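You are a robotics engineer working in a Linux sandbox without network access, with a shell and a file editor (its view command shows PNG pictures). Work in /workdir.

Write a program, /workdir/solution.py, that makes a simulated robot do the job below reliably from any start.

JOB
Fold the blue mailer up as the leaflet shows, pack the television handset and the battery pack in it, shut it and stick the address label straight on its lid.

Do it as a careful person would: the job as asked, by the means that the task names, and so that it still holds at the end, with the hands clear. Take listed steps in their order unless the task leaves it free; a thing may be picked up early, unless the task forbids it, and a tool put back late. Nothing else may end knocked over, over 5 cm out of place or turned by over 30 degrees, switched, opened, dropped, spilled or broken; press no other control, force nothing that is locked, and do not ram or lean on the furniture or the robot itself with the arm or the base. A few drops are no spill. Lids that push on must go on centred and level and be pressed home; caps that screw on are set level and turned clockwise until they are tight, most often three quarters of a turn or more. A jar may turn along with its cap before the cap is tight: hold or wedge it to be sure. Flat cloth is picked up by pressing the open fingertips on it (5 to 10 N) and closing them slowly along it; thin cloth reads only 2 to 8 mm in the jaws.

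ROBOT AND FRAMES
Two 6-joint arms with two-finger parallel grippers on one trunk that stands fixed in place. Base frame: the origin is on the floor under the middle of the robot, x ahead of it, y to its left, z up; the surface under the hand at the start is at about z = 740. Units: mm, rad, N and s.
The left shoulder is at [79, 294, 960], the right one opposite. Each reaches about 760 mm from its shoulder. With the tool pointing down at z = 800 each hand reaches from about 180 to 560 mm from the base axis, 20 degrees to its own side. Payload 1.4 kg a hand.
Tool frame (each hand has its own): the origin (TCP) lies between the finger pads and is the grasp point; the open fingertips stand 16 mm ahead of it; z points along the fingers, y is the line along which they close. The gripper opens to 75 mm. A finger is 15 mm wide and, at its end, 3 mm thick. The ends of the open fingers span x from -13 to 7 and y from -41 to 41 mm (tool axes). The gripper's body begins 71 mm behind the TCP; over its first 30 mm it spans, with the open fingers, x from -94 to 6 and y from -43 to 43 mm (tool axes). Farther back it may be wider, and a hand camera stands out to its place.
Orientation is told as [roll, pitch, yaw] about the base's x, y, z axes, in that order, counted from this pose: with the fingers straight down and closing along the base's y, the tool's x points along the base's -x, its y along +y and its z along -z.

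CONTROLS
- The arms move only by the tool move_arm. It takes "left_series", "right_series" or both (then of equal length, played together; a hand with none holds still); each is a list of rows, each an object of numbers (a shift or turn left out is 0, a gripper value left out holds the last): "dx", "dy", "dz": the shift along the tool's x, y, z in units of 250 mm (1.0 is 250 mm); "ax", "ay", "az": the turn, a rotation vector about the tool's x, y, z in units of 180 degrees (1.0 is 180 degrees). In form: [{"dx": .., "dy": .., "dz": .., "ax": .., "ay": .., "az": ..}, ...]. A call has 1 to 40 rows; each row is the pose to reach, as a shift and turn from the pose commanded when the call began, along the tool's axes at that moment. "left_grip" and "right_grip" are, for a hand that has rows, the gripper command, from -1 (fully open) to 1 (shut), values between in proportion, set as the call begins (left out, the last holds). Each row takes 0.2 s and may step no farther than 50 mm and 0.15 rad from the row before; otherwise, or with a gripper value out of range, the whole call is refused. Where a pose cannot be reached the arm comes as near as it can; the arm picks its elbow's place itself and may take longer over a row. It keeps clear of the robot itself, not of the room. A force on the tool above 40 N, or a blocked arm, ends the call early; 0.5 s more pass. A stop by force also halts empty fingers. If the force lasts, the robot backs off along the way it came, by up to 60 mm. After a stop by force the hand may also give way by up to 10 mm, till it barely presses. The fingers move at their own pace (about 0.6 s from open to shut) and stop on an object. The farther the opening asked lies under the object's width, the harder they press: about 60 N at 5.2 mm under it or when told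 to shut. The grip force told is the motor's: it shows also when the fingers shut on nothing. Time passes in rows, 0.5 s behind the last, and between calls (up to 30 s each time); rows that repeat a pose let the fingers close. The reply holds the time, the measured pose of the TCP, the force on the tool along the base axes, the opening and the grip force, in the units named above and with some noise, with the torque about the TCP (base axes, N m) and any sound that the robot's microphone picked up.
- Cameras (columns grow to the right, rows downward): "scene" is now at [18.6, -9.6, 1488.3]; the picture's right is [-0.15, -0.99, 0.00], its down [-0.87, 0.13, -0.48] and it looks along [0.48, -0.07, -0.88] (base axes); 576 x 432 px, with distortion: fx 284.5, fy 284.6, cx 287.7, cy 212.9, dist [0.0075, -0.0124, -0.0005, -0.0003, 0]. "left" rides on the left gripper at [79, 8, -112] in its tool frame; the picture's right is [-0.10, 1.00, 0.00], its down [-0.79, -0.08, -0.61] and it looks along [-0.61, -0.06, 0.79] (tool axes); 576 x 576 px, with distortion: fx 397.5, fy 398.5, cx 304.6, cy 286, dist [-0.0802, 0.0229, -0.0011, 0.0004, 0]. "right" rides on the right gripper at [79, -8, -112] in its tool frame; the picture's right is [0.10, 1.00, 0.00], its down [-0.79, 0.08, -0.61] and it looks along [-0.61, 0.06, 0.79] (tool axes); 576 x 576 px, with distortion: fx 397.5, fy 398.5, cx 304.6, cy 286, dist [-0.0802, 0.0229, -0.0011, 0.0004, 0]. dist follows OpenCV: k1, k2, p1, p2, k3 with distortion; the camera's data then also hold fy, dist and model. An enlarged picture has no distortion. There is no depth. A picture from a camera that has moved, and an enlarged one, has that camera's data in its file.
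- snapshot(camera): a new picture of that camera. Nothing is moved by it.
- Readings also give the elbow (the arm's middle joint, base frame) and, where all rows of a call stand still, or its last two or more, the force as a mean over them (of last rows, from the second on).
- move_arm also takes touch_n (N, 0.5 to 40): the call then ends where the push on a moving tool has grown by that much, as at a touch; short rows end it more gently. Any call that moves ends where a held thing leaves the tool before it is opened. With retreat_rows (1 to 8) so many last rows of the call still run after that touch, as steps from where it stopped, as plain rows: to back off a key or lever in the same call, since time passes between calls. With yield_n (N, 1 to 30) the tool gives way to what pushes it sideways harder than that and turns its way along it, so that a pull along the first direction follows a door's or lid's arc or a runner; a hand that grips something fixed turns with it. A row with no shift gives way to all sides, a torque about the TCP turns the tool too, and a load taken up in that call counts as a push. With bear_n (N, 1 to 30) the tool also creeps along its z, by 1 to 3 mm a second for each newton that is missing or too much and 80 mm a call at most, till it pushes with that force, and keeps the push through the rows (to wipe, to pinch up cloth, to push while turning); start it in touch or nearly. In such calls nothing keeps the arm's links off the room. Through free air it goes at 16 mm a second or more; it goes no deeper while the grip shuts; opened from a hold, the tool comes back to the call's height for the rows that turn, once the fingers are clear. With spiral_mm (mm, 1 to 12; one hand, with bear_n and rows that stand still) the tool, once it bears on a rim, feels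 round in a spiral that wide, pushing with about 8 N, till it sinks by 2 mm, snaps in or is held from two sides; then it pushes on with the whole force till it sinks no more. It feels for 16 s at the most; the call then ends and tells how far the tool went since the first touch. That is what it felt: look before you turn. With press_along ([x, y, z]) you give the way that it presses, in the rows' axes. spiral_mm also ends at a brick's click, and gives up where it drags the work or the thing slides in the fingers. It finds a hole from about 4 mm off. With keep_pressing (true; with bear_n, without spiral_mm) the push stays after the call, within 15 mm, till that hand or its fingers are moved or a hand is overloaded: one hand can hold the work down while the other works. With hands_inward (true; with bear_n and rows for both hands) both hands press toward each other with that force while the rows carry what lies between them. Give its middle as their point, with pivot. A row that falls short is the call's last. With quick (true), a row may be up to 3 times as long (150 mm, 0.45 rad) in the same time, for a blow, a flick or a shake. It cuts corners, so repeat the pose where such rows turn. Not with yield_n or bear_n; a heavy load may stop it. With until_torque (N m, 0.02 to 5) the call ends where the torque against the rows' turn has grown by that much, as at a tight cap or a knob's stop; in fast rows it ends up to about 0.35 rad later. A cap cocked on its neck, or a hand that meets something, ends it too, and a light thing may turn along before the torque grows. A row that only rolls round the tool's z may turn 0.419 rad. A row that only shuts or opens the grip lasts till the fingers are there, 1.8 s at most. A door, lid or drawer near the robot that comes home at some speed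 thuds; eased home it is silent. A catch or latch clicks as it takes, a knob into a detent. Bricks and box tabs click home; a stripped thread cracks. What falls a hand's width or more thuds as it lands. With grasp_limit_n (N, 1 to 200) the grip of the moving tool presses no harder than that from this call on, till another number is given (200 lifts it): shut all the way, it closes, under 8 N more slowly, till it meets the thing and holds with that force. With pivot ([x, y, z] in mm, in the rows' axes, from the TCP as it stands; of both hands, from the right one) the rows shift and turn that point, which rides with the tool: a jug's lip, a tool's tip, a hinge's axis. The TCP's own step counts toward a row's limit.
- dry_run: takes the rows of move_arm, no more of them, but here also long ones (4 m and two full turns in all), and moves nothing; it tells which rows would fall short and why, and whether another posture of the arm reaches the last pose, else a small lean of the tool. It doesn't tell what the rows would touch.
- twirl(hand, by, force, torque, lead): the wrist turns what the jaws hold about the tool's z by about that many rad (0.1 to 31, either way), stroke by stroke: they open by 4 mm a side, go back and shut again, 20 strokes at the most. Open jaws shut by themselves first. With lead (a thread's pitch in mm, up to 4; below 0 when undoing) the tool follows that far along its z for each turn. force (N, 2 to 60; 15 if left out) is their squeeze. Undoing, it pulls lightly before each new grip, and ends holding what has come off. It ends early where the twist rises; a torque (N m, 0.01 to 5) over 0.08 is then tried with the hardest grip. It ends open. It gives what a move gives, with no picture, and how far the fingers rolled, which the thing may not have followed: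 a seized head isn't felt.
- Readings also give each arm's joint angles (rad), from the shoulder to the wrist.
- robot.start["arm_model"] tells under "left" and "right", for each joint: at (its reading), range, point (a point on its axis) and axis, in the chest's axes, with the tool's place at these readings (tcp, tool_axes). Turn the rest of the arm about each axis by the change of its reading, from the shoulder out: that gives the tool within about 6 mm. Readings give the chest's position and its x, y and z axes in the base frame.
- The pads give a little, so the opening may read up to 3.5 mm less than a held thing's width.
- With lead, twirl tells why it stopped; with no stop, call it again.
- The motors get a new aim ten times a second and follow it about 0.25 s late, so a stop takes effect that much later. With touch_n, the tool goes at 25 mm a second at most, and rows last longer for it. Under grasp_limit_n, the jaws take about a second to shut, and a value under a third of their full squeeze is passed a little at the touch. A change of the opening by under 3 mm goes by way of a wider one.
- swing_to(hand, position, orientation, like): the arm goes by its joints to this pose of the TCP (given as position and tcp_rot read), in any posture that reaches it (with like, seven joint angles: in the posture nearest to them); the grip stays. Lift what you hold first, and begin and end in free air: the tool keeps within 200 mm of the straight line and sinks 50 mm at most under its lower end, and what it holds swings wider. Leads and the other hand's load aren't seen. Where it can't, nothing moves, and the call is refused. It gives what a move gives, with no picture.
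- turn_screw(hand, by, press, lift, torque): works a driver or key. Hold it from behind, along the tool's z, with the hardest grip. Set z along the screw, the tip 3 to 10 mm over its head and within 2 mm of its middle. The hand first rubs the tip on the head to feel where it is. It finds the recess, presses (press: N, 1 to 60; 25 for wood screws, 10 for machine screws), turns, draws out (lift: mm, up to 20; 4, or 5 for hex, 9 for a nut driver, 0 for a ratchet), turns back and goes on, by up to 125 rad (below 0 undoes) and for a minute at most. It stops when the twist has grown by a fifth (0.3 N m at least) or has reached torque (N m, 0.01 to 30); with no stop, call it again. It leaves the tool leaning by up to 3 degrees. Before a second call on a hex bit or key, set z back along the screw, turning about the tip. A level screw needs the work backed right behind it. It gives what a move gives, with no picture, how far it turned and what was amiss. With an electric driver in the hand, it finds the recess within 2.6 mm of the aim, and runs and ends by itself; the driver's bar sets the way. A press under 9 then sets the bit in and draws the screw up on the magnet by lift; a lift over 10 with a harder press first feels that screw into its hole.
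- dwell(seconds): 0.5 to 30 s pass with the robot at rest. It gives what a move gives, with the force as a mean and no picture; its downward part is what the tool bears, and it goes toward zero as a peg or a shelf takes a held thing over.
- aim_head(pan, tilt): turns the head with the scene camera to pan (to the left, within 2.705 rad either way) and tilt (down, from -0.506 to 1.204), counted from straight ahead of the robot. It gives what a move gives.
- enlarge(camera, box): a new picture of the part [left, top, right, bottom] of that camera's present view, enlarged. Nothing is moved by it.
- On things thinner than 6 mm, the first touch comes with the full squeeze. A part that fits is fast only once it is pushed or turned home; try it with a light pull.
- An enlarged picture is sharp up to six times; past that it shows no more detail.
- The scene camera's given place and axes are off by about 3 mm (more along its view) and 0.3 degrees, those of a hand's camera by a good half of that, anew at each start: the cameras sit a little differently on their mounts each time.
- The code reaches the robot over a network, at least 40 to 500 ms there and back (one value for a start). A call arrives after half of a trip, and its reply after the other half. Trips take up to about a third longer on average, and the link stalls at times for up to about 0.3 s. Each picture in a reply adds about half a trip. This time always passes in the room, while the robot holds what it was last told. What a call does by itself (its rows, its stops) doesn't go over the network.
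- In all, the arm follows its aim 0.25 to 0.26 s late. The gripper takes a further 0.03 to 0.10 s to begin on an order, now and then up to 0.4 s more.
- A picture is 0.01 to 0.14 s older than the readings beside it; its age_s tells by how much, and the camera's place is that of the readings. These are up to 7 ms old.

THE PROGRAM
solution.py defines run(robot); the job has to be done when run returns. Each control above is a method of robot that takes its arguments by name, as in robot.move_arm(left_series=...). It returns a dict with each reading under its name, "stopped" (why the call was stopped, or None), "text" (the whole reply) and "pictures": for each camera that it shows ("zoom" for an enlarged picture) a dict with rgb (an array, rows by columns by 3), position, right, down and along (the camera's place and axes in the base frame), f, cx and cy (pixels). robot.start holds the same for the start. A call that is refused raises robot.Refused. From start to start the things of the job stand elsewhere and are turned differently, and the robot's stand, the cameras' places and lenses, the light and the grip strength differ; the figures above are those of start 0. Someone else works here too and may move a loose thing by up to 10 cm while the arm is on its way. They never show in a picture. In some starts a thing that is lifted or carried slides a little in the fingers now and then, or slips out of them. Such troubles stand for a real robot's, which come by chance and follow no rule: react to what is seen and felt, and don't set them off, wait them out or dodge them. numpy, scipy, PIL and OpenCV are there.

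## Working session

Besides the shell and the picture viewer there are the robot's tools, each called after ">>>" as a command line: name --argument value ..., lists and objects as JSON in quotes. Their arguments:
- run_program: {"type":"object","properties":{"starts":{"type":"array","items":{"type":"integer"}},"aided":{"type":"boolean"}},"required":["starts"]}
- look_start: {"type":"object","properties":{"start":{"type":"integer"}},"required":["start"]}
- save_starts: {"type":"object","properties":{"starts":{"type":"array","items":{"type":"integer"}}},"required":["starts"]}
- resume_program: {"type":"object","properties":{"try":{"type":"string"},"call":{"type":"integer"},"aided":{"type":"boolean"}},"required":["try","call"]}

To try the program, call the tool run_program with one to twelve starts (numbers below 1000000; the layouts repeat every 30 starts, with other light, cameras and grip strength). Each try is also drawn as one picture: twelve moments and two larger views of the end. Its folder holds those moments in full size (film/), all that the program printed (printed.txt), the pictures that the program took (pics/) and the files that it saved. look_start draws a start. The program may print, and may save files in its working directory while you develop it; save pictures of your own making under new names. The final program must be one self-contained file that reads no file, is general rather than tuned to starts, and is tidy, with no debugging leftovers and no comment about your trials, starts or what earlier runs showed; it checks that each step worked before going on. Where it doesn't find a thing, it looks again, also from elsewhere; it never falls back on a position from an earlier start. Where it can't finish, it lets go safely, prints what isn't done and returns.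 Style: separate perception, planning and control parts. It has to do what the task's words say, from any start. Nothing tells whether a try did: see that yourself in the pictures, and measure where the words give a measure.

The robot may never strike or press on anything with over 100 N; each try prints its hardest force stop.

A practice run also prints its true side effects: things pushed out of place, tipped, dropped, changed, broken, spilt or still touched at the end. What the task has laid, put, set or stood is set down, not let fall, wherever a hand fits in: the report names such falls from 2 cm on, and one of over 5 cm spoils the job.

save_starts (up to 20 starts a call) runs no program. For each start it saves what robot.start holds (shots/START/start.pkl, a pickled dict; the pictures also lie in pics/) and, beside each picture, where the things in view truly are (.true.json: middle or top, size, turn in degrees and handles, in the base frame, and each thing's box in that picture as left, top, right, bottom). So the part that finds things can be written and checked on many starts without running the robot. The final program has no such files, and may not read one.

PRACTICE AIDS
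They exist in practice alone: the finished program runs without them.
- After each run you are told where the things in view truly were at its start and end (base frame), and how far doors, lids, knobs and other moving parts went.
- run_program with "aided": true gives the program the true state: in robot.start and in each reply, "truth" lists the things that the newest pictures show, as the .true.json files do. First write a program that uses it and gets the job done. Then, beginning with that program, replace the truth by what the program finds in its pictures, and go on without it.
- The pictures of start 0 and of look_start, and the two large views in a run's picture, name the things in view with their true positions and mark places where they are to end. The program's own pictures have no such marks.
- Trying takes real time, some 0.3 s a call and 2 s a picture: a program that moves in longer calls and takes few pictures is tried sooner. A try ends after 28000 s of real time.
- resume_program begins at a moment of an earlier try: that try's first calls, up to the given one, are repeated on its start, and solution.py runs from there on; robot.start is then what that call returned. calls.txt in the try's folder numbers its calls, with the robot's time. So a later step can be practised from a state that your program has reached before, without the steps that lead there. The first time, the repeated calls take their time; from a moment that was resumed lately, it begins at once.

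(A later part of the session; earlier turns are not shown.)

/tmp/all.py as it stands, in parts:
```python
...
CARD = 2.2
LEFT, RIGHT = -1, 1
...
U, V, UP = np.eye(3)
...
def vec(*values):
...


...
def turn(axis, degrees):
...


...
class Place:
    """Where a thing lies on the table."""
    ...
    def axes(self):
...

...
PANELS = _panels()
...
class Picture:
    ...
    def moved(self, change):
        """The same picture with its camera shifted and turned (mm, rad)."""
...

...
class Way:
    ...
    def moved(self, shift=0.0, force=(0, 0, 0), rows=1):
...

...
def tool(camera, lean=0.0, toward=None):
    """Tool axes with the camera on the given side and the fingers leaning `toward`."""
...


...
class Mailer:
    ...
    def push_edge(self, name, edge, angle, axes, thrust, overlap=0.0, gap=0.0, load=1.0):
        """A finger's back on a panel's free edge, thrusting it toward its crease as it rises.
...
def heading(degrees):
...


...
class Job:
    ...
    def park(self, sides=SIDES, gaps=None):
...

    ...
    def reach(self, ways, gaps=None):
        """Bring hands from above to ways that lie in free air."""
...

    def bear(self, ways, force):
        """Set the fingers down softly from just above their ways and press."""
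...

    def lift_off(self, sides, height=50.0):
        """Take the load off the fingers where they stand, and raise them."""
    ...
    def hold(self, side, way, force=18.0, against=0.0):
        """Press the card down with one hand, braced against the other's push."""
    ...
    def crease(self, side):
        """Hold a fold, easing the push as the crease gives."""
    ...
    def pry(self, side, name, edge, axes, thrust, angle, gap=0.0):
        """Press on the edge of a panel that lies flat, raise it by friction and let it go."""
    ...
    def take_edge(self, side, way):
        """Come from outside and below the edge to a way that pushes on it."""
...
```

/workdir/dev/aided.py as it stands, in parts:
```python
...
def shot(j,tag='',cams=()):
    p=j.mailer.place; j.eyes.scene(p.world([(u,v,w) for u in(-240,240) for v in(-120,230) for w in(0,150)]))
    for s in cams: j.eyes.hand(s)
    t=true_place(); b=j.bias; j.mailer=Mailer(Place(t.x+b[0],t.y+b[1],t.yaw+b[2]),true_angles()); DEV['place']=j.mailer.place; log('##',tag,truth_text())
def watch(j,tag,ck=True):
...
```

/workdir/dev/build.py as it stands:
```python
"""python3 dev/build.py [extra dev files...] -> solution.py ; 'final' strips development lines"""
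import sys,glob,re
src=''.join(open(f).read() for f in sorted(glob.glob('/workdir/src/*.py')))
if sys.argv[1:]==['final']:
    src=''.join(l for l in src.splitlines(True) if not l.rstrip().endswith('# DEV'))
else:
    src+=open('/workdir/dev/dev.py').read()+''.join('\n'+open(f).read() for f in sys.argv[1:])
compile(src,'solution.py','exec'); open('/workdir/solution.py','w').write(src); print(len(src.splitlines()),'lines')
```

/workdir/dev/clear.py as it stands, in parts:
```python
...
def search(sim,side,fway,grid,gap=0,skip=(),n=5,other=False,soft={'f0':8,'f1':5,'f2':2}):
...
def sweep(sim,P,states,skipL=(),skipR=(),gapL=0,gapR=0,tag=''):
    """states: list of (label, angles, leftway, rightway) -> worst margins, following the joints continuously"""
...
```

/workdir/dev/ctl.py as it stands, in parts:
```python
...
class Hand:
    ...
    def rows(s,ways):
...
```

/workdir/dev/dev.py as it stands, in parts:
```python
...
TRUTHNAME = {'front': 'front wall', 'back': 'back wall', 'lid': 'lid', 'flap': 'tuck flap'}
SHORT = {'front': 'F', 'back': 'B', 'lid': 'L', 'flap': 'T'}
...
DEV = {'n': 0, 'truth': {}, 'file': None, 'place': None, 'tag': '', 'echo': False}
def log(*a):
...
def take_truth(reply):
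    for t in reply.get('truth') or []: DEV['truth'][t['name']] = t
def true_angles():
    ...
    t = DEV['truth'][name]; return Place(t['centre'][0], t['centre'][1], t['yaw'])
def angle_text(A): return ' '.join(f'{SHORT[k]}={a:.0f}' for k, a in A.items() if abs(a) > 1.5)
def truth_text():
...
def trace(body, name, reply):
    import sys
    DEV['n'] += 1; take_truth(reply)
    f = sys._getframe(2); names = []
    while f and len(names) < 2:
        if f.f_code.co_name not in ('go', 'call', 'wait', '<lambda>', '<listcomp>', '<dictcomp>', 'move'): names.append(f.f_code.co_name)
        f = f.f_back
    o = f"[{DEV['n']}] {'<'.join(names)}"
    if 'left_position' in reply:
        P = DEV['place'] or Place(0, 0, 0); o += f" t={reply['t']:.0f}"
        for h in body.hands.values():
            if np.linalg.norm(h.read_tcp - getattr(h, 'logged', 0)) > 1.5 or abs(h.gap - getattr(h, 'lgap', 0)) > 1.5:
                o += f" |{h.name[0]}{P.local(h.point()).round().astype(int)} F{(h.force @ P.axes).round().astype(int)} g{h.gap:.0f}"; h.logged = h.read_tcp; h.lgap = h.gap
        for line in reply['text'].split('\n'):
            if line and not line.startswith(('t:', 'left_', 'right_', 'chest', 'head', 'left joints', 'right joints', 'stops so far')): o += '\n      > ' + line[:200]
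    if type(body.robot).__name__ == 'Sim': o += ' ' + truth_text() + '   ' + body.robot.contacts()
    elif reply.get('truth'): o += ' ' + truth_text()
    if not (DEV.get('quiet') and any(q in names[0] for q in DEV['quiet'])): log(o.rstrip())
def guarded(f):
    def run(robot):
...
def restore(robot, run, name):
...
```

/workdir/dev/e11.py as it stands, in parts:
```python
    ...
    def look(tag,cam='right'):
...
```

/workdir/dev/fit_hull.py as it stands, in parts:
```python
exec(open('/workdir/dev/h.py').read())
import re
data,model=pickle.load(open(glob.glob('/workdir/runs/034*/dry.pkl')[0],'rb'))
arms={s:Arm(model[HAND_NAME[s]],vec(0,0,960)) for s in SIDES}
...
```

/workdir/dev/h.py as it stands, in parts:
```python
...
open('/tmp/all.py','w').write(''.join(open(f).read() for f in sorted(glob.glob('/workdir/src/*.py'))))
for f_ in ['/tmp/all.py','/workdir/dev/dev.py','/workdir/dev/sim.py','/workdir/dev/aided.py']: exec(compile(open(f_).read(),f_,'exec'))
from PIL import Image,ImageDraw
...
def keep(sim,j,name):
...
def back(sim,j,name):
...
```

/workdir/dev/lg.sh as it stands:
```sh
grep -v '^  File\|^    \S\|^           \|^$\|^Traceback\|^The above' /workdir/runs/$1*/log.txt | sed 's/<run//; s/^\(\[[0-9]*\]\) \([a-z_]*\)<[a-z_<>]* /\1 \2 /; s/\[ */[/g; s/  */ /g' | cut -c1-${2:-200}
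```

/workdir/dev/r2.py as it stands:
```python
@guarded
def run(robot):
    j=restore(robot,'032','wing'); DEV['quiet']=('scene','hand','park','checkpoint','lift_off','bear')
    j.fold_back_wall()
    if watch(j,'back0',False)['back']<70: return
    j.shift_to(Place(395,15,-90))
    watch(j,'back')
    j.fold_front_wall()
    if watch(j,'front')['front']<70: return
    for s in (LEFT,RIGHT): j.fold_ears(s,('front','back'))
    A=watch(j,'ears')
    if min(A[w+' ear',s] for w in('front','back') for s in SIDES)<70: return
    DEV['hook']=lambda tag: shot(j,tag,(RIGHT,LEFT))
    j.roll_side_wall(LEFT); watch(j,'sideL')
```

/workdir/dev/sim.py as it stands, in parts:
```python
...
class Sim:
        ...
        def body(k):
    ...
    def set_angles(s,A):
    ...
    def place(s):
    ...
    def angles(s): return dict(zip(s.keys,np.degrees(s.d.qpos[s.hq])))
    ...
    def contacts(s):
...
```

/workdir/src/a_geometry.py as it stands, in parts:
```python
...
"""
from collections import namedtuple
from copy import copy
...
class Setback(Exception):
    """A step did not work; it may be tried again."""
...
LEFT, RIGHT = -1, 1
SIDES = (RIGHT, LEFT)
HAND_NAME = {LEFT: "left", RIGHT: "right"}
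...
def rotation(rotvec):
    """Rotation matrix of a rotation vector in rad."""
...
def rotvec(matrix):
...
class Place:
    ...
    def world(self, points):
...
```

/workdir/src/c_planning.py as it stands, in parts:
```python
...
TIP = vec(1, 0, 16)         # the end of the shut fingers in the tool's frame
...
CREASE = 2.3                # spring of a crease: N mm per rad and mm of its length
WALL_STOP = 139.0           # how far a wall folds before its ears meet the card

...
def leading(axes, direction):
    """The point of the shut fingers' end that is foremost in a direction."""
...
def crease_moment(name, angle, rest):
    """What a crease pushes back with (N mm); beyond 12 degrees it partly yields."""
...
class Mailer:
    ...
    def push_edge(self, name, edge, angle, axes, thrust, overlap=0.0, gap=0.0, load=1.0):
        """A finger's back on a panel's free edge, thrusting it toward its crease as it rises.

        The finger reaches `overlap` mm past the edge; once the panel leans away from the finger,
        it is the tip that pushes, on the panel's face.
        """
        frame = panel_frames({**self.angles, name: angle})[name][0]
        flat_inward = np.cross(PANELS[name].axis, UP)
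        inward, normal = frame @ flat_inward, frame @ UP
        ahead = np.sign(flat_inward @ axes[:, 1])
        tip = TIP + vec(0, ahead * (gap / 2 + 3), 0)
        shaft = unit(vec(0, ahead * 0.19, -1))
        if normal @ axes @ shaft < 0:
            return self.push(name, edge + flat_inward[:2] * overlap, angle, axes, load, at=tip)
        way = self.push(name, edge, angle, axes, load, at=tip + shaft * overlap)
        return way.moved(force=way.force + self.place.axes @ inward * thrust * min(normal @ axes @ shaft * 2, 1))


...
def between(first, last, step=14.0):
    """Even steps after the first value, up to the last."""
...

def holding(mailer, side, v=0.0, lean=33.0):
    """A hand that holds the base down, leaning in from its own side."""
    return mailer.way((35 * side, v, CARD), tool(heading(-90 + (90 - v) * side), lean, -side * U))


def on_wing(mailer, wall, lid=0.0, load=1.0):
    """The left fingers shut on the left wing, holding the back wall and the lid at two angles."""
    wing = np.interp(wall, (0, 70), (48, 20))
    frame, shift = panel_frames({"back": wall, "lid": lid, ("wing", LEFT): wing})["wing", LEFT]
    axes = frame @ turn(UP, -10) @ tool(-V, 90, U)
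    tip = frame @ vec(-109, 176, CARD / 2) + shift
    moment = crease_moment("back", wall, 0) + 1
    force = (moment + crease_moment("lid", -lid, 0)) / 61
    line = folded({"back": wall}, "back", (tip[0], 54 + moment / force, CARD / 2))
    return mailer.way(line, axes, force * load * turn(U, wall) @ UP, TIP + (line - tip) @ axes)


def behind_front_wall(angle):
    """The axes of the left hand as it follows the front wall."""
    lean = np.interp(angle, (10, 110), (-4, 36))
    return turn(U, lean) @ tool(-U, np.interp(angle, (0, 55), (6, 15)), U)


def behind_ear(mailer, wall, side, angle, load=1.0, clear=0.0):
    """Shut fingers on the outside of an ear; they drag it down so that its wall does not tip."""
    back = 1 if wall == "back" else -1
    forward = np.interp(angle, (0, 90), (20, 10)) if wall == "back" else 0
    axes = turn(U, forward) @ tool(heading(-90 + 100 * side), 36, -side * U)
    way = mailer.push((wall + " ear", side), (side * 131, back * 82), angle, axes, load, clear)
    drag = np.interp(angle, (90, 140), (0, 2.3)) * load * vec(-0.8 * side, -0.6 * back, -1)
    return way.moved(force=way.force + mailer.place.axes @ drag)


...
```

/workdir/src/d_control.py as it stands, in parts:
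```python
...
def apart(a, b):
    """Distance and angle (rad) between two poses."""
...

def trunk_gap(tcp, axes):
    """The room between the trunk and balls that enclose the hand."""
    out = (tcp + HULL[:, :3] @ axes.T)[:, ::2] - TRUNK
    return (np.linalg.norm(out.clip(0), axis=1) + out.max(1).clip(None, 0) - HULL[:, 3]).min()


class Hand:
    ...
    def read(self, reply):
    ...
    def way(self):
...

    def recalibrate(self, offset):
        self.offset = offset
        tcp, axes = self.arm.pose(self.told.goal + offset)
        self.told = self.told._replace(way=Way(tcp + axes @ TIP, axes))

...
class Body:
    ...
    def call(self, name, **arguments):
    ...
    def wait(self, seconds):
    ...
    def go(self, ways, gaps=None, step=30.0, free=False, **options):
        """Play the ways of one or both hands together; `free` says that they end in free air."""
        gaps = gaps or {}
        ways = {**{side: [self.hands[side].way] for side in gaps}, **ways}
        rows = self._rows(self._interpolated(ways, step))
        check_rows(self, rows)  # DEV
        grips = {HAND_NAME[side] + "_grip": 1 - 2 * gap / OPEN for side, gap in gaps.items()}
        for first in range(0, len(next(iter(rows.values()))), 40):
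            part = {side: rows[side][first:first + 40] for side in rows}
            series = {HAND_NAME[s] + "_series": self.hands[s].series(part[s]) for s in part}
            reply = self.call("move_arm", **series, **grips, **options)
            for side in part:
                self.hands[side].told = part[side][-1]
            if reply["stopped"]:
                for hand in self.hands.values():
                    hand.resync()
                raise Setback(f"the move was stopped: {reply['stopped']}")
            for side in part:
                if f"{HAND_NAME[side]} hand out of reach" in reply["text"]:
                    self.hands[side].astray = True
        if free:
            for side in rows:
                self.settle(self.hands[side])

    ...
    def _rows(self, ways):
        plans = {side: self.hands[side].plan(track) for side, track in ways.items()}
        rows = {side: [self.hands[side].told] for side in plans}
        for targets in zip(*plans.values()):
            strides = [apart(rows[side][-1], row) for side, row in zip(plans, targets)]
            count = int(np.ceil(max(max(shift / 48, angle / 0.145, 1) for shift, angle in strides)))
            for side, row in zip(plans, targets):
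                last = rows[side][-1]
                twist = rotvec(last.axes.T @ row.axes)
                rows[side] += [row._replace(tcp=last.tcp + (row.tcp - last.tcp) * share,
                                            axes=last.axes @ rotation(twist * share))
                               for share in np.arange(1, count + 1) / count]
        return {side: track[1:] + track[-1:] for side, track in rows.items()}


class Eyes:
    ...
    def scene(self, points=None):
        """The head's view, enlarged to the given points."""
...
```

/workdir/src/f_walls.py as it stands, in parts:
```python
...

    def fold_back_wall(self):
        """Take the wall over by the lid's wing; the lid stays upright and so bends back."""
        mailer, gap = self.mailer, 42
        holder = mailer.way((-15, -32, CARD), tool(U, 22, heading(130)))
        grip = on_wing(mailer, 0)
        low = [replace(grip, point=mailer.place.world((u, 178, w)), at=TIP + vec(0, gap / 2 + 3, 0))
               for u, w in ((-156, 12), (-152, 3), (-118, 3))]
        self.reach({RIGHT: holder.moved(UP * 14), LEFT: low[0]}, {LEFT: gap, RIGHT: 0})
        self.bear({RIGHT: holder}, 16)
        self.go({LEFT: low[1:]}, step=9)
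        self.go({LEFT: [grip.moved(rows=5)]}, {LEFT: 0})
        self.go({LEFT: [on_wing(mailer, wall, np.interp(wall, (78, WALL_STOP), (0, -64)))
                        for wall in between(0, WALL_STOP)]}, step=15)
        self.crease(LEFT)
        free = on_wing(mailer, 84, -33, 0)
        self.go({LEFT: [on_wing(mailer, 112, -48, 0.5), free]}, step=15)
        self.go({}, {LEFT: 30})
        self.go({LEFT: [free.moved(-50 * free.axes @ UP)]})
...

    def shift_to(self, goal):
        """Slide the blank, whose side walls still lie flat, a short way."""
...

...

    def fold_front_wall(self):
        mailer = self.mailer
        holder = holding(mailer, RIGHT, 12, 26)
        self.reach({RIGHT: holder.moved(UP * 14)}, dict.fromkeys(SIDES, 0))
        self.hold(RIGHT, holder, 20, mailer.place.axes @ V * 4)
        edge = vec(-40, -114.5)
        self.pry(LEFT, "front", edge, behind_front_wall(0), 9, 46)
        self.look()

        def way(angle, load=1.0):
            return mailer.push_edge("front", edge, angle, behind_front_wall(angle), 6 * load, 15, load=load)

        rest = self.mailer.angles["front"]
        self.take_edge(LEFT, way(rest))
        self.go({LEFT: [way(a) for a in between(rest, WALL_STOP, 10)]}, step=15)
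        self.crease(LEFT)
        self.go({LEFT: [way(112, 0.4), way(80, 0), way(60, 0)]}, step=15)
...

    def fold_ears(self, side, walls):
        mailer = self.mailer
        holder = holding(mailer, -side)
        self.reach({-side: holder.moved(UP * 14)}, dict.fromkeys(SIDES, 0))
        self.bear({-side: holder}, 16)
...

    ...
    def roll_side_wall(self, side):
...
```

```bash
cd /workdir && cat > /tmp/s1.py <<'E'
exec(open('/workdir/dev/h.py').read())
import itertools,io,contextlib,sys
P=Place(400,17,-90); sim=Sim(P,[])
A={'back':84,'lid':-32,('wing',LEFT):25}; m=Mailer(P,{**dict.fromkeys(PANELS,0.),**A})
def ev(p,show=False):
    uL,hL,lL,du,vH,hH,lean,dH,roll,lat,h2=p
    H=m.way((uL+du,vH,CARD),tool(heading(hH),lean,heading(dH)),-UP*18-V*1); ax=turn(U,-3)@turn(V,-lL)@tool(heading(hL))
    S_=[(f'p{a}',{**A,'front':a},m.push_edge('front',vec(uL,-114.5),a,ax,t),H) for a,t in((0,11),(42,8))]
    S_.append(('o',A,m.push_edge('front',vec(uL,-114.5),0,ax,0).moved(P.axes@V*-9,-UP*4),H))
    for a in(70,105,139):
        s=np.interp(a,(10,110),(0,1)); ax=turn(U,-3+s*roll)@turn(V,-lL-s*lat)@tool(heading(hL+s*h2)); w=m.push_edge('front',vec(uL,-114.5),a,ax,5,15)
        S_.append((f'f{a}',{**A,'front':a},w.moved(force=w.force-UP*3),H.moved(force=-UP*15)))
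    with contextlib.redirect_stdout(io.StringIO()): w=sweep(sim,P,S_,skipL=[('f0,f1,f2','front'),('f0,f1','table')],skipR=[('f0,f1,f2','base'),('f0,f1,f2','table'),('f2','front')])
    if show: print(np.round(p).tolist(),{k:(round(v[0]),v[1]) for k,v in w.items() if v[0]<30})
    return min(w['AA'][0],w['Lc'][0]+3,w['Rc'][0]+8,w['LT'][0]+5,w['RT'][0]+5,3*w['Lj'][0],3*w['Rj'][0],25)-.1*max(du-50,0)-max(22-abs(uL),0)
lo=np.array([-85,140,-7,0,10,-120,0,90,20,-10,-30]); hi=np.array([60,260,7,95,40,60,50,260,60,30,30]); rng=np.random.default_rng(int(sys.argv[1]))
if sys.argv[1]=='1': lo[1],hi[1]=-60,10
for rep in range(4):
    X=lo+(hi-lo)*rng.random((100,11)); p=max(X,key=ev); v=ev(p)
    for i in range(900):
        t=np.clip(p+(hi-lo)*rng.normal(size=11)*rng.choice([.03,.1,.2])*(rng.random(11)<.4),lo,hi); x=ev(t)
        if x>v: p,v=t,x
    print(round(v),end=' '); ev(p,True)
E
(OMP_NUM_THREADS=1 python3 /tmp/s1.py 0 > /tmp/o0 & OMP_NUM_THREADS=1 python3 /tmp/s1.py 1 > /tmp/o1; wait; cat /tmp/o0 /tmp/o1) | cut -c1-300
```

```text
Still running in the background as job /tmp/bash_jobs.1000/4a0ff0b038f2 (pid 5771).
```

```bash
cat /tmp/o0 /tmp/o1 | cut -c1-300
```

```text
10 [23.0, 260.0, 3.0, 73.0, 17.0, -97.0, 29.0, 136.0, 36.0, -3.0, 30.0] {'LT': (18, 'o'), 'AA': (24, 'f105:5[24,-106,-93]>5[-32,5,-176]'), 'Lc': (11, 'p0:body>right_body'), 'Rc': (5, 'f139:f3>front_earR')}
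13 [33.0, 146.0, -4.0, 49.0, 17.0, -11.0, 15.0, 186.0, 49.0, 25.0, 30.0] {'LT': (8, 'o'), 'AA': (24, 'p42:4[-118,0,-165]>5[-44,-3,-216]'), 'Lc': (10, 'p42:wrist>right_link2'), 'Rc': (5, 'p0:body>lid')}
15 [40.0, 155.0, 2.0, 45.0, 20.0, -20.0, 45.0, 171.0, 45.0, 0.0, -4.0] {'LT': (15, 'o'), 'AA': (15, 'p0:5[-114,85,-103]>5[-44,-3,-216]'), 'Lc': (20, 'f105:wrist2>plate'), 'Rc': (7, 'p0:body>wingR')}
15 [-37.0, 253.0, 7.0, 86.0, 29.0, -35.0, 41.0, 153.0, 55.0, -10.0, 6.0] {'LT': (19, 'o'), 'AA': (21, 'o:5[-88,-47,-76]>5[-114,85,-103]'), 'Lc': (16, 'f70:cam>plate'), 'Rc': (10, 'p0:body>wingR')}
19 [-35.0, -53.0, 0.0, 68.0, 12.0, -25.0, 34.0, 168.0, 50.0, 2.0, -1.0] {'AA': (21, 'p0:5[24,-106,-93]>4[-118,0,-165]'), 'Lc': (23, 'f139:f0>base0'), 'Rc': (13, 'p0:body>lid')}
13 [32.0, -60.0, -2.0, 54.0, 10.0, -78.0, 31.0, 140.0, 35.0, 9.0, -4.0] {'LT': (25, 'o'), 'AA': (18, 'p42:5[24,-106,-93]>5[-44,-3,-216]'), 'Lc': (25, 'f139:f0>base0'), 'Rc': (5, 'p0:body>wingR')}
15 [-68.0, -60.0, 3.0, 91.0, 32.0, -23.0, 27.0, 149.0, 60.0, 14.0, 27.0] {'Lj': (13, 'f105:j3'), 'LT': (27, 'o'), 'AA': (19, 'p42:5[24,-106,-93]>5[-44,-3,-216]'), 'Lc': (17, 'f105:wrist2>plate'), 'Rc': (11, 'p0:f2>back')}
13 [33.0, -41.0, 7.0, 56.0, 11.0, -85.0, 42.0, 154.0, 55.0, 10.0, 27.0] {'Lj': (10, 'f70:j6'), 'Lc': (21, 'f105:wrist2>plate'), 'Rc': (6, 'p0:body>wingR')}
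```

```bash
cd /workdir && sed -i 's/^lo=np.array(\[-85,140,-7,0,10,-120/lo=np.array([-85,130,-6,0,10,-120/; s/hi=np.array(\[60,260,7/hi=np.array([60,188,6/; s/lo\[1\],hi\[1\]=-60,10/lo[1],hi[1]=-12,10/; s/range(4)/range(3)/; s/range(900)/range(800)/; s/P=Place(400,17,-90)/P=Place(405,17,-90)/' /tmp/s1.py; (OMP_NUM_THREADS=1 python3 /tmp/s1.py 0 > /tmp/o0 & OMP_NUM_THREADS=1 python3 /tmp/s1.py 1 > /tmp/o1; wait; cat /tmp/o0 /tmp/o1) | cut -c1-300
```

```text
16 [29.0, 145.0, 2.0, 1.0, 10.0, -22.0, 24.0, 182.0, 42.0, 5.0, 26.0] {'LT': (11, 'o'), 'AA': (24, 'p0:4[-118,0,-165]>5[-44,-3,-216]'), 'Lc': (19, 'f139:f3>right_body'), 'Rc': (8, 'p0:body>back')}
18 [-73.0, 153.0, -2.0, 92.0, 23.0, 6.0, 0.0, 143.0, 39.0, 30.0, 0.0] {'Lj': (22, 'f105:j3'), 'LT': (18, 'o'), 'AA': (22, 'f105:5[-54,-4,-30]>5[-114,85,-103]'), 'Lc': (19, 'p42:wrist>right_link2'), 'Rc': (14, 'p0:body>wingL')}
5 [60.0, 143.0, 6.0, 59.0, 11.0, -120.0, 16.0, 185.0, 55.0, 24.0, 28.0] {'LT': (10, 'o'), 'AA': (9, 'p42:5[-54,-4,-30]>5[93,1,-121]'), 'Lc': (4, 'p42:body>right_cam'), 'Rc': (-2, 'p0:f0>outerR')}
7 [-85.0, -12.0, -3.0, 54.0, 19.0, -69.0, 36.0, 141.0, 49.0, 4.0, -8.0] {'Lj': (4, 'p0:j6'), 'AA': (9, 'p0:5[93,1,-121]>5[-44,-3,-216]'), 'Lc': (24, 'f139:f0>base0'), 'Rc': (-1, 'p42:cam>front')}
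10 [-82.0, -12.0, 3.0, 9.0, 30.0, -3.0, 25.0, 168.0, 39.0, 6.0, 5.0] {'Lj': (5, 'f70:j6'), 'AA': (10, 'o:5[-20,-16,-60]>5[-114,85,-103]'), 'Lc': (10, 'f139:body>right_body'), 'Rc': (4, 'p0:body>wingL')}
15 [-69.0, -12.0, 5.0, 59.0, 10.0, -87.0, 30.0, 134.0, 24.0, 30.0, 1.0] {'Lj': (5, 'p0:j6'), 'AA': (17, 'p0:5[93,1,-121]>5[-44,-3,-216]'), 'Lc': (13, 'f139:f3>front_earL'), 'Rc': (10, 'p0:f3>lid')}
```

```bash
cd /workdir && python3 - <<'E'
p='src/d_control.py'; s=open(p).read()
a=s.index('            for side in part:\n                if f"{HAND_NAME[side]} hand out of reach"'); b=s.index('        if free:')
s=s[:a]+'''            short = re.search(r"out of reach.*?\\(row (\\d+):.*?short by ([\\d.]+) mm", reply["text"])
            if short:
                index = int(short[1]) - 1
                for side in part:
                    self.hands[side].fall_short(([before[side]] + part[side])[index:index + 2],
                                                float(short[2]))
                if first + index < len(rows[side]) - 3:
                    raise Setback("a hand could not follow its way")
'''+s[b:]
s=s.replace('''            reply = self.call("move_arm", **series, **grips, **options)
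''','''            before = {side: self.hands[side].told for side in part}
            reply = self.call("move_arm", **series, **grips, **options)
''')
s=s.replace('''    def recalibrate(self''','''    def fall_short(self, rows, short):
        """A call ended between two rows: the arm's aim is known only roughly."""
        share = np.clip(1 - short / max(apart(*rows)[0], 0.1), 0, 1)
        self.told, self.astray = blend(*rows, share), True

    def recalibrate(self''')
s=s.replace('''def trunk_gap(''','''def blend(a, b, share):
    """A row part of the way from one row to the next."""
    twist = rotvec(a.axes.T @ b.axes)
    return b._replace(tcp=a.tcp + (b.tcp - a.tcp) * share, axes=a.axes @ rotation(twist * share))


def trunk_gap(''')
a=s.index('                twist = rotvec(last.axes.T'); b=s.index('        return {side: track[1:] + track[-1:]')
s=s[:a]+'''                rows[side] += [blend(last, row, (i + 1) / count) for i in range(count)]
'''+s[b:]
open(p,'w').write(s)
p='src/a_geometry.py'; s=open(p).read()
s=s.replace('from collections import','import re\nfrom collections import',1)
open(p,'w').write(s)
p='src/c_planning.py'; s=open(p).read()
s=s.replace('''        tip = TIP + vec(0, ahead * (gap / 2 + 3), 0)
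''','''        tip = leading(axes, flat_inward) + vec(0, ahead * gap / 2, 0)
''')
s=s.replace('''    return mailer.way(line, axes, force * load * turn(U, wall) @ UP, TIP + (line - tip) @ axes)''','''    push = turn(U, wall) @ vec(0, -np.interp(wall, (90, 135), (0, 5)), force) * load
    return mailer.way(line, axes, push, TIP + (line - tip) @ axes)''')
a=s.index('def behind_front_wall('); b=s.index('def behind_ear(')
s=s[:a]+'''def behind_front_wall(mailer, angle, load=1.0):
    """The left fingers behind the front wall, leaning over as it folds and dragging it down."""
    share = np.interp(angle, (10, 110), (0, 1))
    axes = turn(U, 42 * share - 3) @ turn(V, -2 - 5 * share) @ tool(heading(145 + 26 * share))
    way = mailer.push_edge("front", FRONT_EDGE, angle, axes, 6 * load, 15, load=load)
    return way.moved(force=way.force - UP * load * np.interp(angle, (55, 85, 139), (0, 3, 2)))


'''+s[b:]
a=s.index('def holding('); b=s.index('def on_wing(')
s=s[:a]+'''def holding(mailer, side, u=35.0):
    """A hand that holds the base down, leaning in from its own side."""
    return mailer.way((u * side, 0, CARD), tool(side * U, 33, -side * U))


'''+s[b:]
s=s.replace('WALL_STOP = ','FRONT_EDGE = vec(29, -114.5)\nWALL_STOP = ')
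open(p,'w').write(s)
p='src/f_walls.py'; s=open(p).read()
a=s.index('    def fold_front_wall('); b=s.index('    def fold_ears(')
s=s[:a]+'''    def fold_front_wall(self):
        mailer = self.mailer
        holder = mailer.way((30, 11, CARD), tool(heading(-22), 23, -U))
        self.reach({RIGHT: holder.moved(UP * 14)}, dict.fromkeys(SIDES, 0))
        self.hold(RIGHT, holder, 18, mailer.place.axes @ V)
        self.pry(LEFT, "front", FRONT_EDGE, turn(U, -3) @ tool(heading(145)), 8, 44)
        self.look()
        rest = self.mailer.angles["front"]
        self.take_edge(LEFT, behind_front_wall(mailer, rest))
        self.go({LEFT: [behind_front_wall(mailer, a) for a in between(rest, WALL_STOP, 10)]}, step=15)
        self.crease(LEFT)
        self.go({LEFT: [behind_front_wall(mailer, *way) for way in ((112, 0.4), (80, 0), (60, 0))]},
                step=15)
        self.lift_off(SIDES, 70)

'''+s[b:]
s=s.replace('holder = mailer.way((-15, -32, CARD), tool(U, 22, heading(130)))','holder = mailer.way((-15, -25, CARD), tool(U, 16, heading(150)))')
s=s.replace('(0, -64)))','(0, -68)))').replace('on_wing(mailer, 84, -33, 0)','on_wing(mailer, 85, -35, 0)').replace('on_wing(mailer, 112, -48, 0.5)','on_wing(mailer, 112, -51, 0.4)')
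s=s.replace('''        holder = holding(mailer, -side)
        self.reach({-side: holder.moved(UP * 14)}, dict''','''        holder = holding(mailer, -side, 55)
        self.reach({-side: holder.moved(UP * 14)}, dict''')
open(p,'w').write(s)
p='dev/dev.py'; s=open(p).read()
s=s.replace("DEV['truth'][t['name']] = t","DEV['truth'][t['name']] = dict(t, n=DEV['n'])")
s=s.replace("f'{SHORT[k]}={a:.0f}' for","f'{SHORT[k]}={a:.0f}' + '?' * (DEV['truth'].get('blue mailer ' + TRUTHNAME[k], {}).get('n', 0) < DEV['n'] - DEV.get('age', 0)) for")
s=s.replace('''    if type(body.robot).__name__ == 'Sim': o += ' ' + truth_text() + '   ' + body.robot.contacts()
    elif reply.get('truth'): o += ' ' + truth_text()
''','''    quiet = DEV.get('quiet') and any(q in names[0] for q in DEV['quiet']) and '>' not in o
    if reply.get('truth') and not quiet:
        now = truth_text().split(); o += ' ' + ' '.join(x for x in now if x not in DEV.get('last', ()) and x[-1] != '?'); DEV['last'] = [x.rstrip('?') for x in now]
    if type(body.robot).__name__ == 'Sim': o += '   ' + body.robot.contacts()
''').replace("if not (DEV.get('quiet') and any(q in names[0] for q in DEV['quiet'])): log(o.rstrip())","if not quiet: log(o.rstrip())")
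open(p,'w').write(s)
p='dev/aided.py'; s=open(p).read()
s=s.replace('''    p=j.mailer.place; j.eyes''','''    p=j.mailer.place; n0=DEV['n']; j.eyes.scene(p.world([(u,v,w) for u in(-140,140) for v in(60,200) for w in(40,170)])); j.eyes''')
s=s.replace("log('##',tag,truth_text())","DEV['age']=DEV['n']-n0; log('##',tag,truth_text()); DEV['age']=0")
open(p,'w').write(s)
E
cat > /tmp/t4.py <<'E'
exec(open('/workdir/dev/h.py').read())
import sys
DEV['quiet']+=('lift_off','hold')
sim=Sim(Place(301,7,-88),[]); j=Job(sim); j.park(gaps={1:0,-1:0}); sim.rec=True
sim.set_angles({('wing',LEFT):22}); sim.run(.5,None); j.look()
j.fold_back_wall(); j.look()
sim=Sim(Place(405,17,-90),[]); j=Job(sim); j.park(gaps={1:0,-1:0}); sim.rec=True
sim.set_angles({'back':84,'lid':-35,('wing',LEFT):22}); sim.run(.5,None); j.look()
j.fold_front_wall(); j.look(); keep(sim,j,'front')
for s in (LEFT,): j.fold_ears(s,('front','back')); j.look()
E
python3 /tmp/t4.py | cut -c1-230 | sed 's/<<module>//; s/  */ /g'
```

```text
[1] park t=2 |r[ 250 -331 245] F[ 1 1 -4] g-0 |l[250 330 245] F[7 0 4] g-0 box(301,7,-88,t0)
[2] aided_look Lw=22
[5] fold_back_wall t=12 |l[-102 178 21] F[ -2 -11 2] g42 Lw=27 L.f+1>wingL:2 R.f+0>base0:19
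[6] fold_back_wall t=14 |r[-16 -23 4] F[-1 0 19] g-0 |l[-101 177 21] F[ 0 11 -1] g1 box(299,6,-89,t0) Lw=48 L.f+0>wingL:84 L.f+1>wingL:45 L.f-0>wingL:56 L.f-1>wingL:82 R.f+0>base0:29
 NEAR {'left trunk': (-16, 21)}
[7] fold_back_wall t=19 |r[-12 -17 4] F[ 1 1 19] g-0 |l[-121 62 105] F[-1 11 18] g2 box(296,-16,-75,t0) B=44 L=37 Lw=15 L.f+0>wingL:89 L.f+1>wingL:87 L.f-0>wingL:78 L.f-1>wingL:83 R.f+0>base0:53
 NEAR {'left trunk': (-15, 0)}
[8] crease<fold_back_wall t=26 |l[-125 59 101] F[-3 8 15] g2 box(295,-15,-73,t0) B=42 L=38 L.f+0>wingL:45 L.f+1>wingL:34 L.f-0>wingL:35 L.f-1>wingL:51 R.f+0>base0:30
[9] crease<fold_back_wall t=32 |r[-12 -19 4] F[ 1 1 19] g-0 |l[-125 57 99] F[-5 9 15] g2 box(294,-16,-73,t0) L=37 L.f+0>wingL:41 L.f+1>wingL:28 L.f-0>wingL:23 L.f-1>wingL:41 R.f+0>base0:23
[10] fold_back_wall t=34 |r[-10 -11 4] F[ 1 1 18] g-0 |l[-118 97 97] F[ 0 -5 -3] g2 box(301,-20,-78,t0) B=46 L=6 Lw=16 L.f+0>wingL:52 L.f+1>wingL:59 L.f-0>wingL:32 L.f-1>wingL:57 R.f+0>base0:27
[11] fold_back_wall t=36 |l[-111 93 108] F[ 0 -3 -2] g30 B=36 L=18 Lw=26 L.f+0>wingL:10 L.f+1>wingL:7 L.f-0>wingL:8 L.f-1>wingL:8 R.f+0>base0:21
[12] fold_back_wall t=37 |l[-156 88 134] F[ 2 -1 -4] g30 B=33 L=16 Lw=23 L.f+0>wingL:1 R.f+0>base0:20
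[14] aided_look
[15] park t=2 |r[ 294 -114 245] F[-1 1 -4] g-0 |l[-354 23 245] F[1 7 4] g-0 box(405,17,-90,t0)
[16] aided_look B=83 L=-36 Lw=22
[22] pry<fold_front_wall t=21 |l[ 36 -121 0] F[ -7 -17 3] g-0 L.f+0>table:7,front:11 R.f-0>base0:22
[23] pry<fold_front_wall t=25 |l[ 40 -81 48] F[-2 -6 -1] g-0 box(406,17,-90,t0) F=21 L.f+0>front:11 R.f-0>base0:22
[24] pry<fold_front_wall t=26 |l[ 36 -135 19] F[2 2 3] g-0 F=19 R.f-0>base0:22
[26] take_edge<fold_front_wall t=27 |l[ 34 -134 7] F[ 6 4 -2] g-0 R.f-0>base0:22
[27] take_edge<fold_front_wall t=30 |l[ 36 -119 11] F[ -7 -12 4] g-0 F=18 L.f+0>front:8 R.f-0>base0:23
[28] fold_front_wall t=33 |l[ 39 -20 32] F[ -5 -10 13] g-0 F=140 Rfe=-2 Lfe=-2 L.f+0>front:11 L.f-0>front:6 R.f-0>base0:23
[29] crease<fold_front_wall t=40 box(407,17,-90,t0) L.f+0>front:6 L.f-0>front:6 R.f-0>base0:23
[30] crease<fold_front_wall t=46 box(408,17,-90,t0) F=139 L.f+0>front:5 L.f-0>front:5 R.f-0>base0:23
[31] fold_front_wall t=48 |l[ 36 -89 38] F[-7 -3 1] g-0 F=86 L.f+0>front:8 L.f-0>front:5 R.f-0>base0:23
[33] aided_look
[37] fold_ears t=62 |r[56 1 6] F[ 0 1 20] g-0 |l[-102 -42 24] F[-14 7 8] g-0 box(407,15,-89,t0) F=88 Lfe=98 L.f+0>front_earL:9 L.f+1>front_earL:25 L.f-1>front_earL:18 R.f+0>base0:17 R.f-0>base0:12
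[38] crease<fold_ears t=69 |r[60 0 6] F[ 1 1 21] g-0 |l[-93 -53 20] F[-10 2 5] g-0 box(402,10,-85,t0) F=86 Lfe=101 L.f+1>front_earL:5 L.f-1>front_earL:15 R.f+0>base0:11 R.f-0>base0:12
[39] crease<fold_ears t=75 |l[-88 -56 19] F[-8 1 3] g-0 box(400,8,-84,t0) F=87 Lfe=103 L.f+1>front_earL:5 L.f-1>front_earL:5 R.f+0>base0:11 R.f-0>base0:13
[40] fold_ears t=77 |l[-112 -26 28] F[ 2 7 -2] g-0 F=86 Lfe=60 L.f+0>front_earL:1 L.f+1>front_earL:4 L.f-0>front_earL:0 L.f-1>front_earL:4 R.f+0>base0:11 R.f-0>base0:12
[43] fold_ears t=84 |l[-78 26 24] F[-11 -9 8] g-0 box(401,7,-84,t0) B=81 L=-38 Lbe=140 Lw=18 L.body>wingL:6 L.f+0>back_earL:17 L.f+1>wingL:9,back_earL:5 L.f-1>back_earL:3 R.f+0>base0:11 R.f-0>base0:12
[44] crease<fold_ears t=91 |l[-73 21 19] F[-7 -6 5] g-0 L=-37 Lbe=137 Lw=19 L.body>wingL:1 L.f+0>back_earL:9 R.f+0>base0:6 R.f-0>base0:6
[45] crease<fold_ears t=97 |r[59 2 6] F[ 1 1 21] g-0 |l[-70 18 18] F[-6 -5 4] g-0 B=80 Lbe=136 Lw=21 L.body>wingL:1 L.f+0>back_earL:5 R.f+0>base0:9 R.f-0>base0:8
[46] fold_ears t=99 |l[-106 11 24] F[ 2 7 -2] g-0 B=83 L=-36 Lbe=84 Lw=22 L.body>wingL:1 L.f+0>back_earL:4 L.f+1>back_earL:1 R.f+0>base0:9 R.f-0>base0:8
[49] aided_look box(401,6,-84,t0)
```

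```bash
cd /workdir && sed -i 's/holding(mailer, -side, 55)/holding(mailer, -side)/' src/f_walls.py && sed -i 's/tool(heading(-90 + 100 \* side), 36, -side \* U)/tool(heading(-90 + 100 * side), 42 if wall == "front" else 34, -side * U)/; s/(side \* 131, back \* 82)/(side * 130, back * 85)/' src/c_planning.py && sed -i 's/Place(395,15,-90)/Place(405,15,-90)/' dev/r2.py && python3 dev/build.py dev/aided.py dev/r2.py
```

```text
1439 lines
```

>>> resume_program --try "032_start15" --call 56 --aided true

```text
start 15: the program ran to its end; ended at 121 s after 6 calls; force stops 0; side effects: order is still touched; order left dust is still touched; picture: runs/035_start15/film.png
truly, at the start (base frame, mm): blue mailer middle [424.0, -19.0, 741.0], turned -68.0 degrees; television handset middle [454.0, 353.0, 749.0], turned 38.0 degrees; blue mailer inside top [428.0, -17.0, 743.0], turned -68.0 degrees; battery pack middle [337.0, 358.0, 748.0], turned -22.0 degrees; address label middle [425.0, -375.0, 815.0], turned -100.0 degrees; blue mailer left inner wall middle [349.0, 163.0, 741.0], turned to 0.0 degrees (shut 90.0, open 0.0); blue mailer left wall top middle [362.0, 132.0, 741.0], turned to 0.0 degrees (shut 90.0, open 0.0); blue mailer left outer wall middle [375.0, 101.0, 741.0], turned to -0.0 degrees (shut 90.0, open 0.0); blue mailer left back ear middle [455.0, 123.0, 741.0], turned to 0.0 degrees (shut 90.0, open 0.0); blue mailer left front ear middle [302.0, 59.0, 741.0], turned to -0.0 degrees (shut 90.0, open 0.0); blue mailer front wall middle [346.0, -51.0, 741.0], turned to 0.0 degrees (shut 90.0, open 0.0); blue mailer left lid wing middle [537.0, 147.0, 741.0], turned to 0.0 degrees (shut 90.0, open 0.0); blue mailer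 right front ear middle [392.0, -160.0, 741.0], turned to -0.0 degrees (shut 90.0, open 0.0); blue mailer back wall middle [502.0, 14.0, 741.0], turned to -0.0 degrees (shut 90.0, open 0.0); blue mailer right outer wall middle [473.0, -138.0, 741.0], turned to -0.0 degrees (shut 90.0, open 0.0); blue mailer right wall top middle [486.0, -169.0, 741.0], turned to 0.0 degrees (shut 90.0, open 0.0)
truly, at the end (base frame, mm): blue mailer middle [301.0, 7.0, 741.0], turned -88.0 degrees; television handset middle [454.0, 353.0, 749.0], turned 38.0 degrees; blue mailer inside top [305.0, 7.0, 743.0], turned -88.0 degrees; battery pack middle [337.0, 358.0, 748.0], turned -22.0 degrees; address label middle [425.0, -375.0, 815.0], turned -100.0 degrees; blue mailer left lid wing middle [345.0, 116.0, 855.0], turned to 21.6 degrees (shut 90.0, open 0.0); blue mailer front wall middle [217.0, 4.0, 742.0], turned to 0.2 degrees (shut 90.0, open 0.0); blue mailer back wall middle [350.0, 8.0, 772.0], turned to 99.3 degrees (shut 90.0, open 0.0); blue mailer left back ear middle [347.0, 127.0, 770.0], turned to 0.2 degrees (shut 90.0, open 0.0); blue mailer left front ear middle [215.0, 123.0, 742.0], turned to 0.2 degrees (shut 90.0, open 0.0); blue mailer left outer wall middle [297.0, 136.0, 742.0], turned to 0.1 degrees (shut 90.0, open 0.0); blue mailer lid middle [356.0, 8.0, 853.0], turned to -21.7 degrees (shut 90.0, open 0.0); blue mailer right front ear middle [221.0, -114.0, 742.0], turned to 0.1 degrees (shut 90.0, open 0.0); blue mailer left wall top middle [296.0, 169.0, 742.0], turned to 0.5 degrees (shut 90.0, open 0.0); blue mailer right outer wall middle [305.0, -122.0, 742.0], turned to 0.0 degrees (shut 90.0, open 0.0); blue mailer tuck flap middle [373.0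, 9.0, 930.0], turned to 0.1 degrees (shut 90.0, open 0.0)
truly, parts that move: blue mailer left inner wall turns from 90 (shut) to 0 (open) degrees: 0 at the start, 0 to 0 on the way, -0 at the end; blue mailer left wall top turns from 90 (shut) to 0 (open) degrees: 0 at the start, 0 to 0.5 on the way, 0.5 at the end; blue mailer left outer wall turns from 90 (shut) to 0 (open) degrees: -0 at the start, -0 to 0.1 on the way, 0.1 at the end; blue mailer left back ear turns from 90 (shut) to 0 (open) degrees: 0 at the start, 0 to 0.2 on the way, 0.2 at the end; blue mailer left front ear turns from 90 (shut) to 0 (open) degrees: -0 at the start, -0 to 0.2 on the way, 0.2 at the end; blue mailer front wall turns from 90 (shut) to 0 (open) degrees: 0 at the start, 0 to 0.2 on the way, 0.2 at the end; blue mailer left lid wing turns from 90 (shut) to 0 (open) degrees: 0 at the start, 0 to 46.7 on the way, 21.6 at the end; blue mailer right front ear turns from 90 (shut) to 0 (open) degrees: -0 at the start, -0 to 0.1 on the way, 0.1 at the end
EXC Setback('a hand could not follow its way')
```

```bash
cd /workdir && sh dev/lg.sh 035 260;  cat > /tmp/s1.py <<'E'
exec(open('/workdir/dev/h.py').read())
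sim=Sim(Place(390,17,-90),[]); P=Place(301,7,-88); m=Mailer(P,dict.fromkeys(PANELS,0.))
for H in (m.way((-15,-25,CARD),tool(U,16,heading(150)),-UP*16),m.way((-15,-32,CARD),tool(U,22,heading(130)),-UP*16),m.way((-15,-32,CARD),tool(U,22,heading(130)),V*4-UP*18)):
    for b in (80,100,120,139):
        L=np.interp(b,(78,139),(0,-68)); sweep(sim,P,[(f'{b:.0f}',{'back':b,'lid':L,('wing',LEFT):20},on_wing(m,b,L),H)],skipL=[('f0,f1,f2,f3','wing'),('f0,f1','lid')],skipR=[('f0,f1,f2','base'),('f0,f1,f2','table'),('f0,f1','front')])
E
python3 /tmp/s1.py | cut -c1-250
```

```text
restored right [0.5 -0.3 -0.6]
restored left [-0.5 -1. 0.7]
[57] reach t=107 |r[-15 -26 16] F[-1 1 1] g0 |l[-139 177 27] F[-1 0 2] g42 box(301,7,-88,t0) Lw=9
[59] fold_back_wall t=112 |l[-107 178 17] F[-3 -4 2] g42 Lw=17
[60] fold_back_wall t=114 |l[-102 178 21] F[-2 6 1] g2 Lw=47
 NEAR {'left trunk': (-15, 22)}
[61] fold_back_wall t=120 |l[-110 43 121] F[-6 6 12] g2
 > left hand out of reach, approached as far as the arm can: row 21 (row 21: the arm would meet the robot's body; short by 13.0 mm and 0.052 rad) B=99 L=-21 Lw=22
 NEAR {'left trunk': (-11, 1)}
[62] crease t=121
 > left hand out of reach, approached as far as the arm can: row 1 (row 1: the arm would meet the robot's body; short by 12.0 mm and 0.035 rad) L=-22
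 ~^^^^^^^
_path>.Setback: a hand could not follow its way
real time 30
 Lj=20(80:j3) RT=8(80) Rc=33(80:f2>front)
 AA=34(100:5[-20,-16,-60]>2[-173,-79,-72]) LT=23(100) Lj=16(100:j3) RT=8(100) Rc=33(100:f2>front)
 AA=28(120:5[-20,-16,-60]>2[-173,-79,-72]) LT=-12(120) Lc=31(120:f0>right_body) Lj=12(120:j3) RT=8(120) Rc=22(120:body>lid)
 AA=33(139:5[-54,-4,-30]>5[-152,-44,-94]) LT=-19(139) Lc=22(139:f0>right_body) Lj=10(139:j3) RT=8(139) Rc=12(139:body>lid)
 Lj=20(80:j3) RT=-16(80) Rc=26(80:f2>front)
 LT=23(100) Lj=16(100:j3) RT=-16(100) Rc=26(100:f2>front)
 LT=-12(120) Lj=12(120:j3) RT=-16(120) Rc=26(120:f2>front)
 LT=-19(139) Lc=29(139:cam>table) Lj=10(139:j3) RT=-16(139) Rc=26(139:f2>front)
 Lj=20(80:j3) RT=-4(80) Rc=26(80:f2>front)
 LT=23(100) Lj=16(100:j3) RT=-4(100) Rc=26(100:f2>front)
 LT=-12(120) Lj=12(120:j3) RT=-4(120) Rc=26(120:f2>front)
 AA=37(139:5[-54,-4,-30]>5[-152,-44,-94]) LT=-19(139) Lc=29(139:cam>table) Lj=10(139:j3) RT=-4(139) Rc=26(139:f2>front)
```

```bash
cd /workdir && python3 - <<'E'
p='src/c_planning.py'; s=open(p).read()
s=s.replace('''    push = turn(U, wall) @ vec(0, -np.interp(wall, (90, 135), (0, 5)), force) * load
    return mailer.way(line, axes, push, TIP + (line - tip) @ axes)''','''    return mailer.way(line, axes, force * load * turn(U, wall) @ UP, TIP + (line - tip) @ axes)''')
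s=s.replace('''    moment = crease_moment("back", wall, 0) + 1
    force = (moment + crease_moment("lid", -lid, 0)) / 61''','''    moment = crease_moment("back", wall, mailer.angles["back"]) + 1
    force = (moment + crease_moment("lid", -lid, -mailer.angles["lid"])) / 61''')
open(p,'w').write(s)
p='src/f_walls.py'; s=open(p).read()
a=s.index('    def fold_back_wall('); b=s.index('    def shift_to(')
s=s[:a]+'''    def grip_wing(self, holder):
        """Hold the base down with the right hand and take the left wing in the other."""
        mailer, gap = self.mailer, 42
        grip = on_wing(mailer, mailer.angles["back"], mailer.angles["lid"], 0)
        if mailer.angles["back"] < 15:
            lower = TIP + vec(0, gap / 2 + 3, 0)
            ways = [replace(grip, point=mailer.place.world((u, 178, w)), at=lower)
                    for u, w in ((-156, 12), (-152, 3), (-118, 3))]
        else:
            ways = [grip.moved(-back * grip.axes @ UP) for back in (48, 0)]
        self.reach({RIGHT: holder.moved(UP * 14), LEFT: ways[0]}, {LEFT: gap, RIGHT: 0})
        self.bear({RIGHT: holder}, 16)
        self.go({LEFT: ways[1:]}, step=9)
        self.go({LEFT: [grip.moved(rows=5)]}, {LEFT: 0})

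    def release_wing(self, wall, lid):
        """Let the creases spring back to about the given angles, and draw the fingers off."""
        free = on_wing(self.mailer, wall, lid, 0)
        self.go({LEFT: [free]}, step=15)
        self.go({}, {LEFT: 30})
        self.go({LEFT: [free.moved(-50 * free.axes @ UP)]})
        self.lift_off(SIDES)

    def raise_lid(self):
        """Fold the back wall far enough for the lid to stay off the table."""
        mailer = self.mailer
        self.grip_wing(mailer.way((-15, -22, CARD), tool(U, 14, heading(150))))
        self.go({LEFT: [on_wing(mailer, wall) for wall in between(mailer.angles["back"], 100)]},
                step=15)
        self.body.wait(4)
        self.go({LEFT: [on_wing(mailer, 75, 0, 0.5)]}, step=15)
        self.release_wing(52, 0)

    def fold_back_wall(self):
        """Take the wall over by the lid's wing; the lid stays upright and so bends back."""
        mailer = self.mailer
        rest, lid = mailer.angles["back"], mailer.angles["lid"]
        self.grip_wing(mailer.way((-15, -32, CARD), tool(U, 22, heading(130))))
        self.go({RIGHT: [self.hands[RIGHT].way.moved(force=mailer.place.axes @ V * 3 - UP * 18)],
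                 LEFT: [on_wing(mailer, wall, np.interp(wall, (80, WALL_STOP), (lid, -62)))
                        for wall in between(rest, WALL_STOP + 2)]}, step=15)
        self.crease(LEFT)
        self.go({LEFT: [on_wing(mailer, 112, -48, 0.4)]}, step=15)
        self.release_wing(86, -33)

'''+s[b:]
open(p,'w').write(s)
E
cat > dev/r2.py <<'E'
@guarded
def run(robot):
    j=restore(robot,'032','wing'); DEV['quiet']=('scene','hand','park','checkpoint','lift_off','bear','watch')
    j.raise_lid()
    if watch(j,'lid0',False)['back']<40: return
    j.shift_to(Place(405,15,-90))
    watch(j,'lid')
    j.fold_back_wall()
    if watch(j,'back')['back']<70: return
    j.fold_front_wall()
    if watch(j,'front')['front']<70: return
    for s in (LEFT,RIGHT): j.fold_ears(s,('front','back'))
    A=watch(j,'ears')
    if min(A[w+' ear',s] for w in('front','back') for s in SIDES)<70: return
    DEV['hook']=lambda tag: shot(j,tag,(RIGHT,LEFT))
    j.roll_side_wall(LEFT); watch(j,'sideL')
E
python3 dev/build.py dev/aided.py dev/r2.py
```

```text
1465 lines
```

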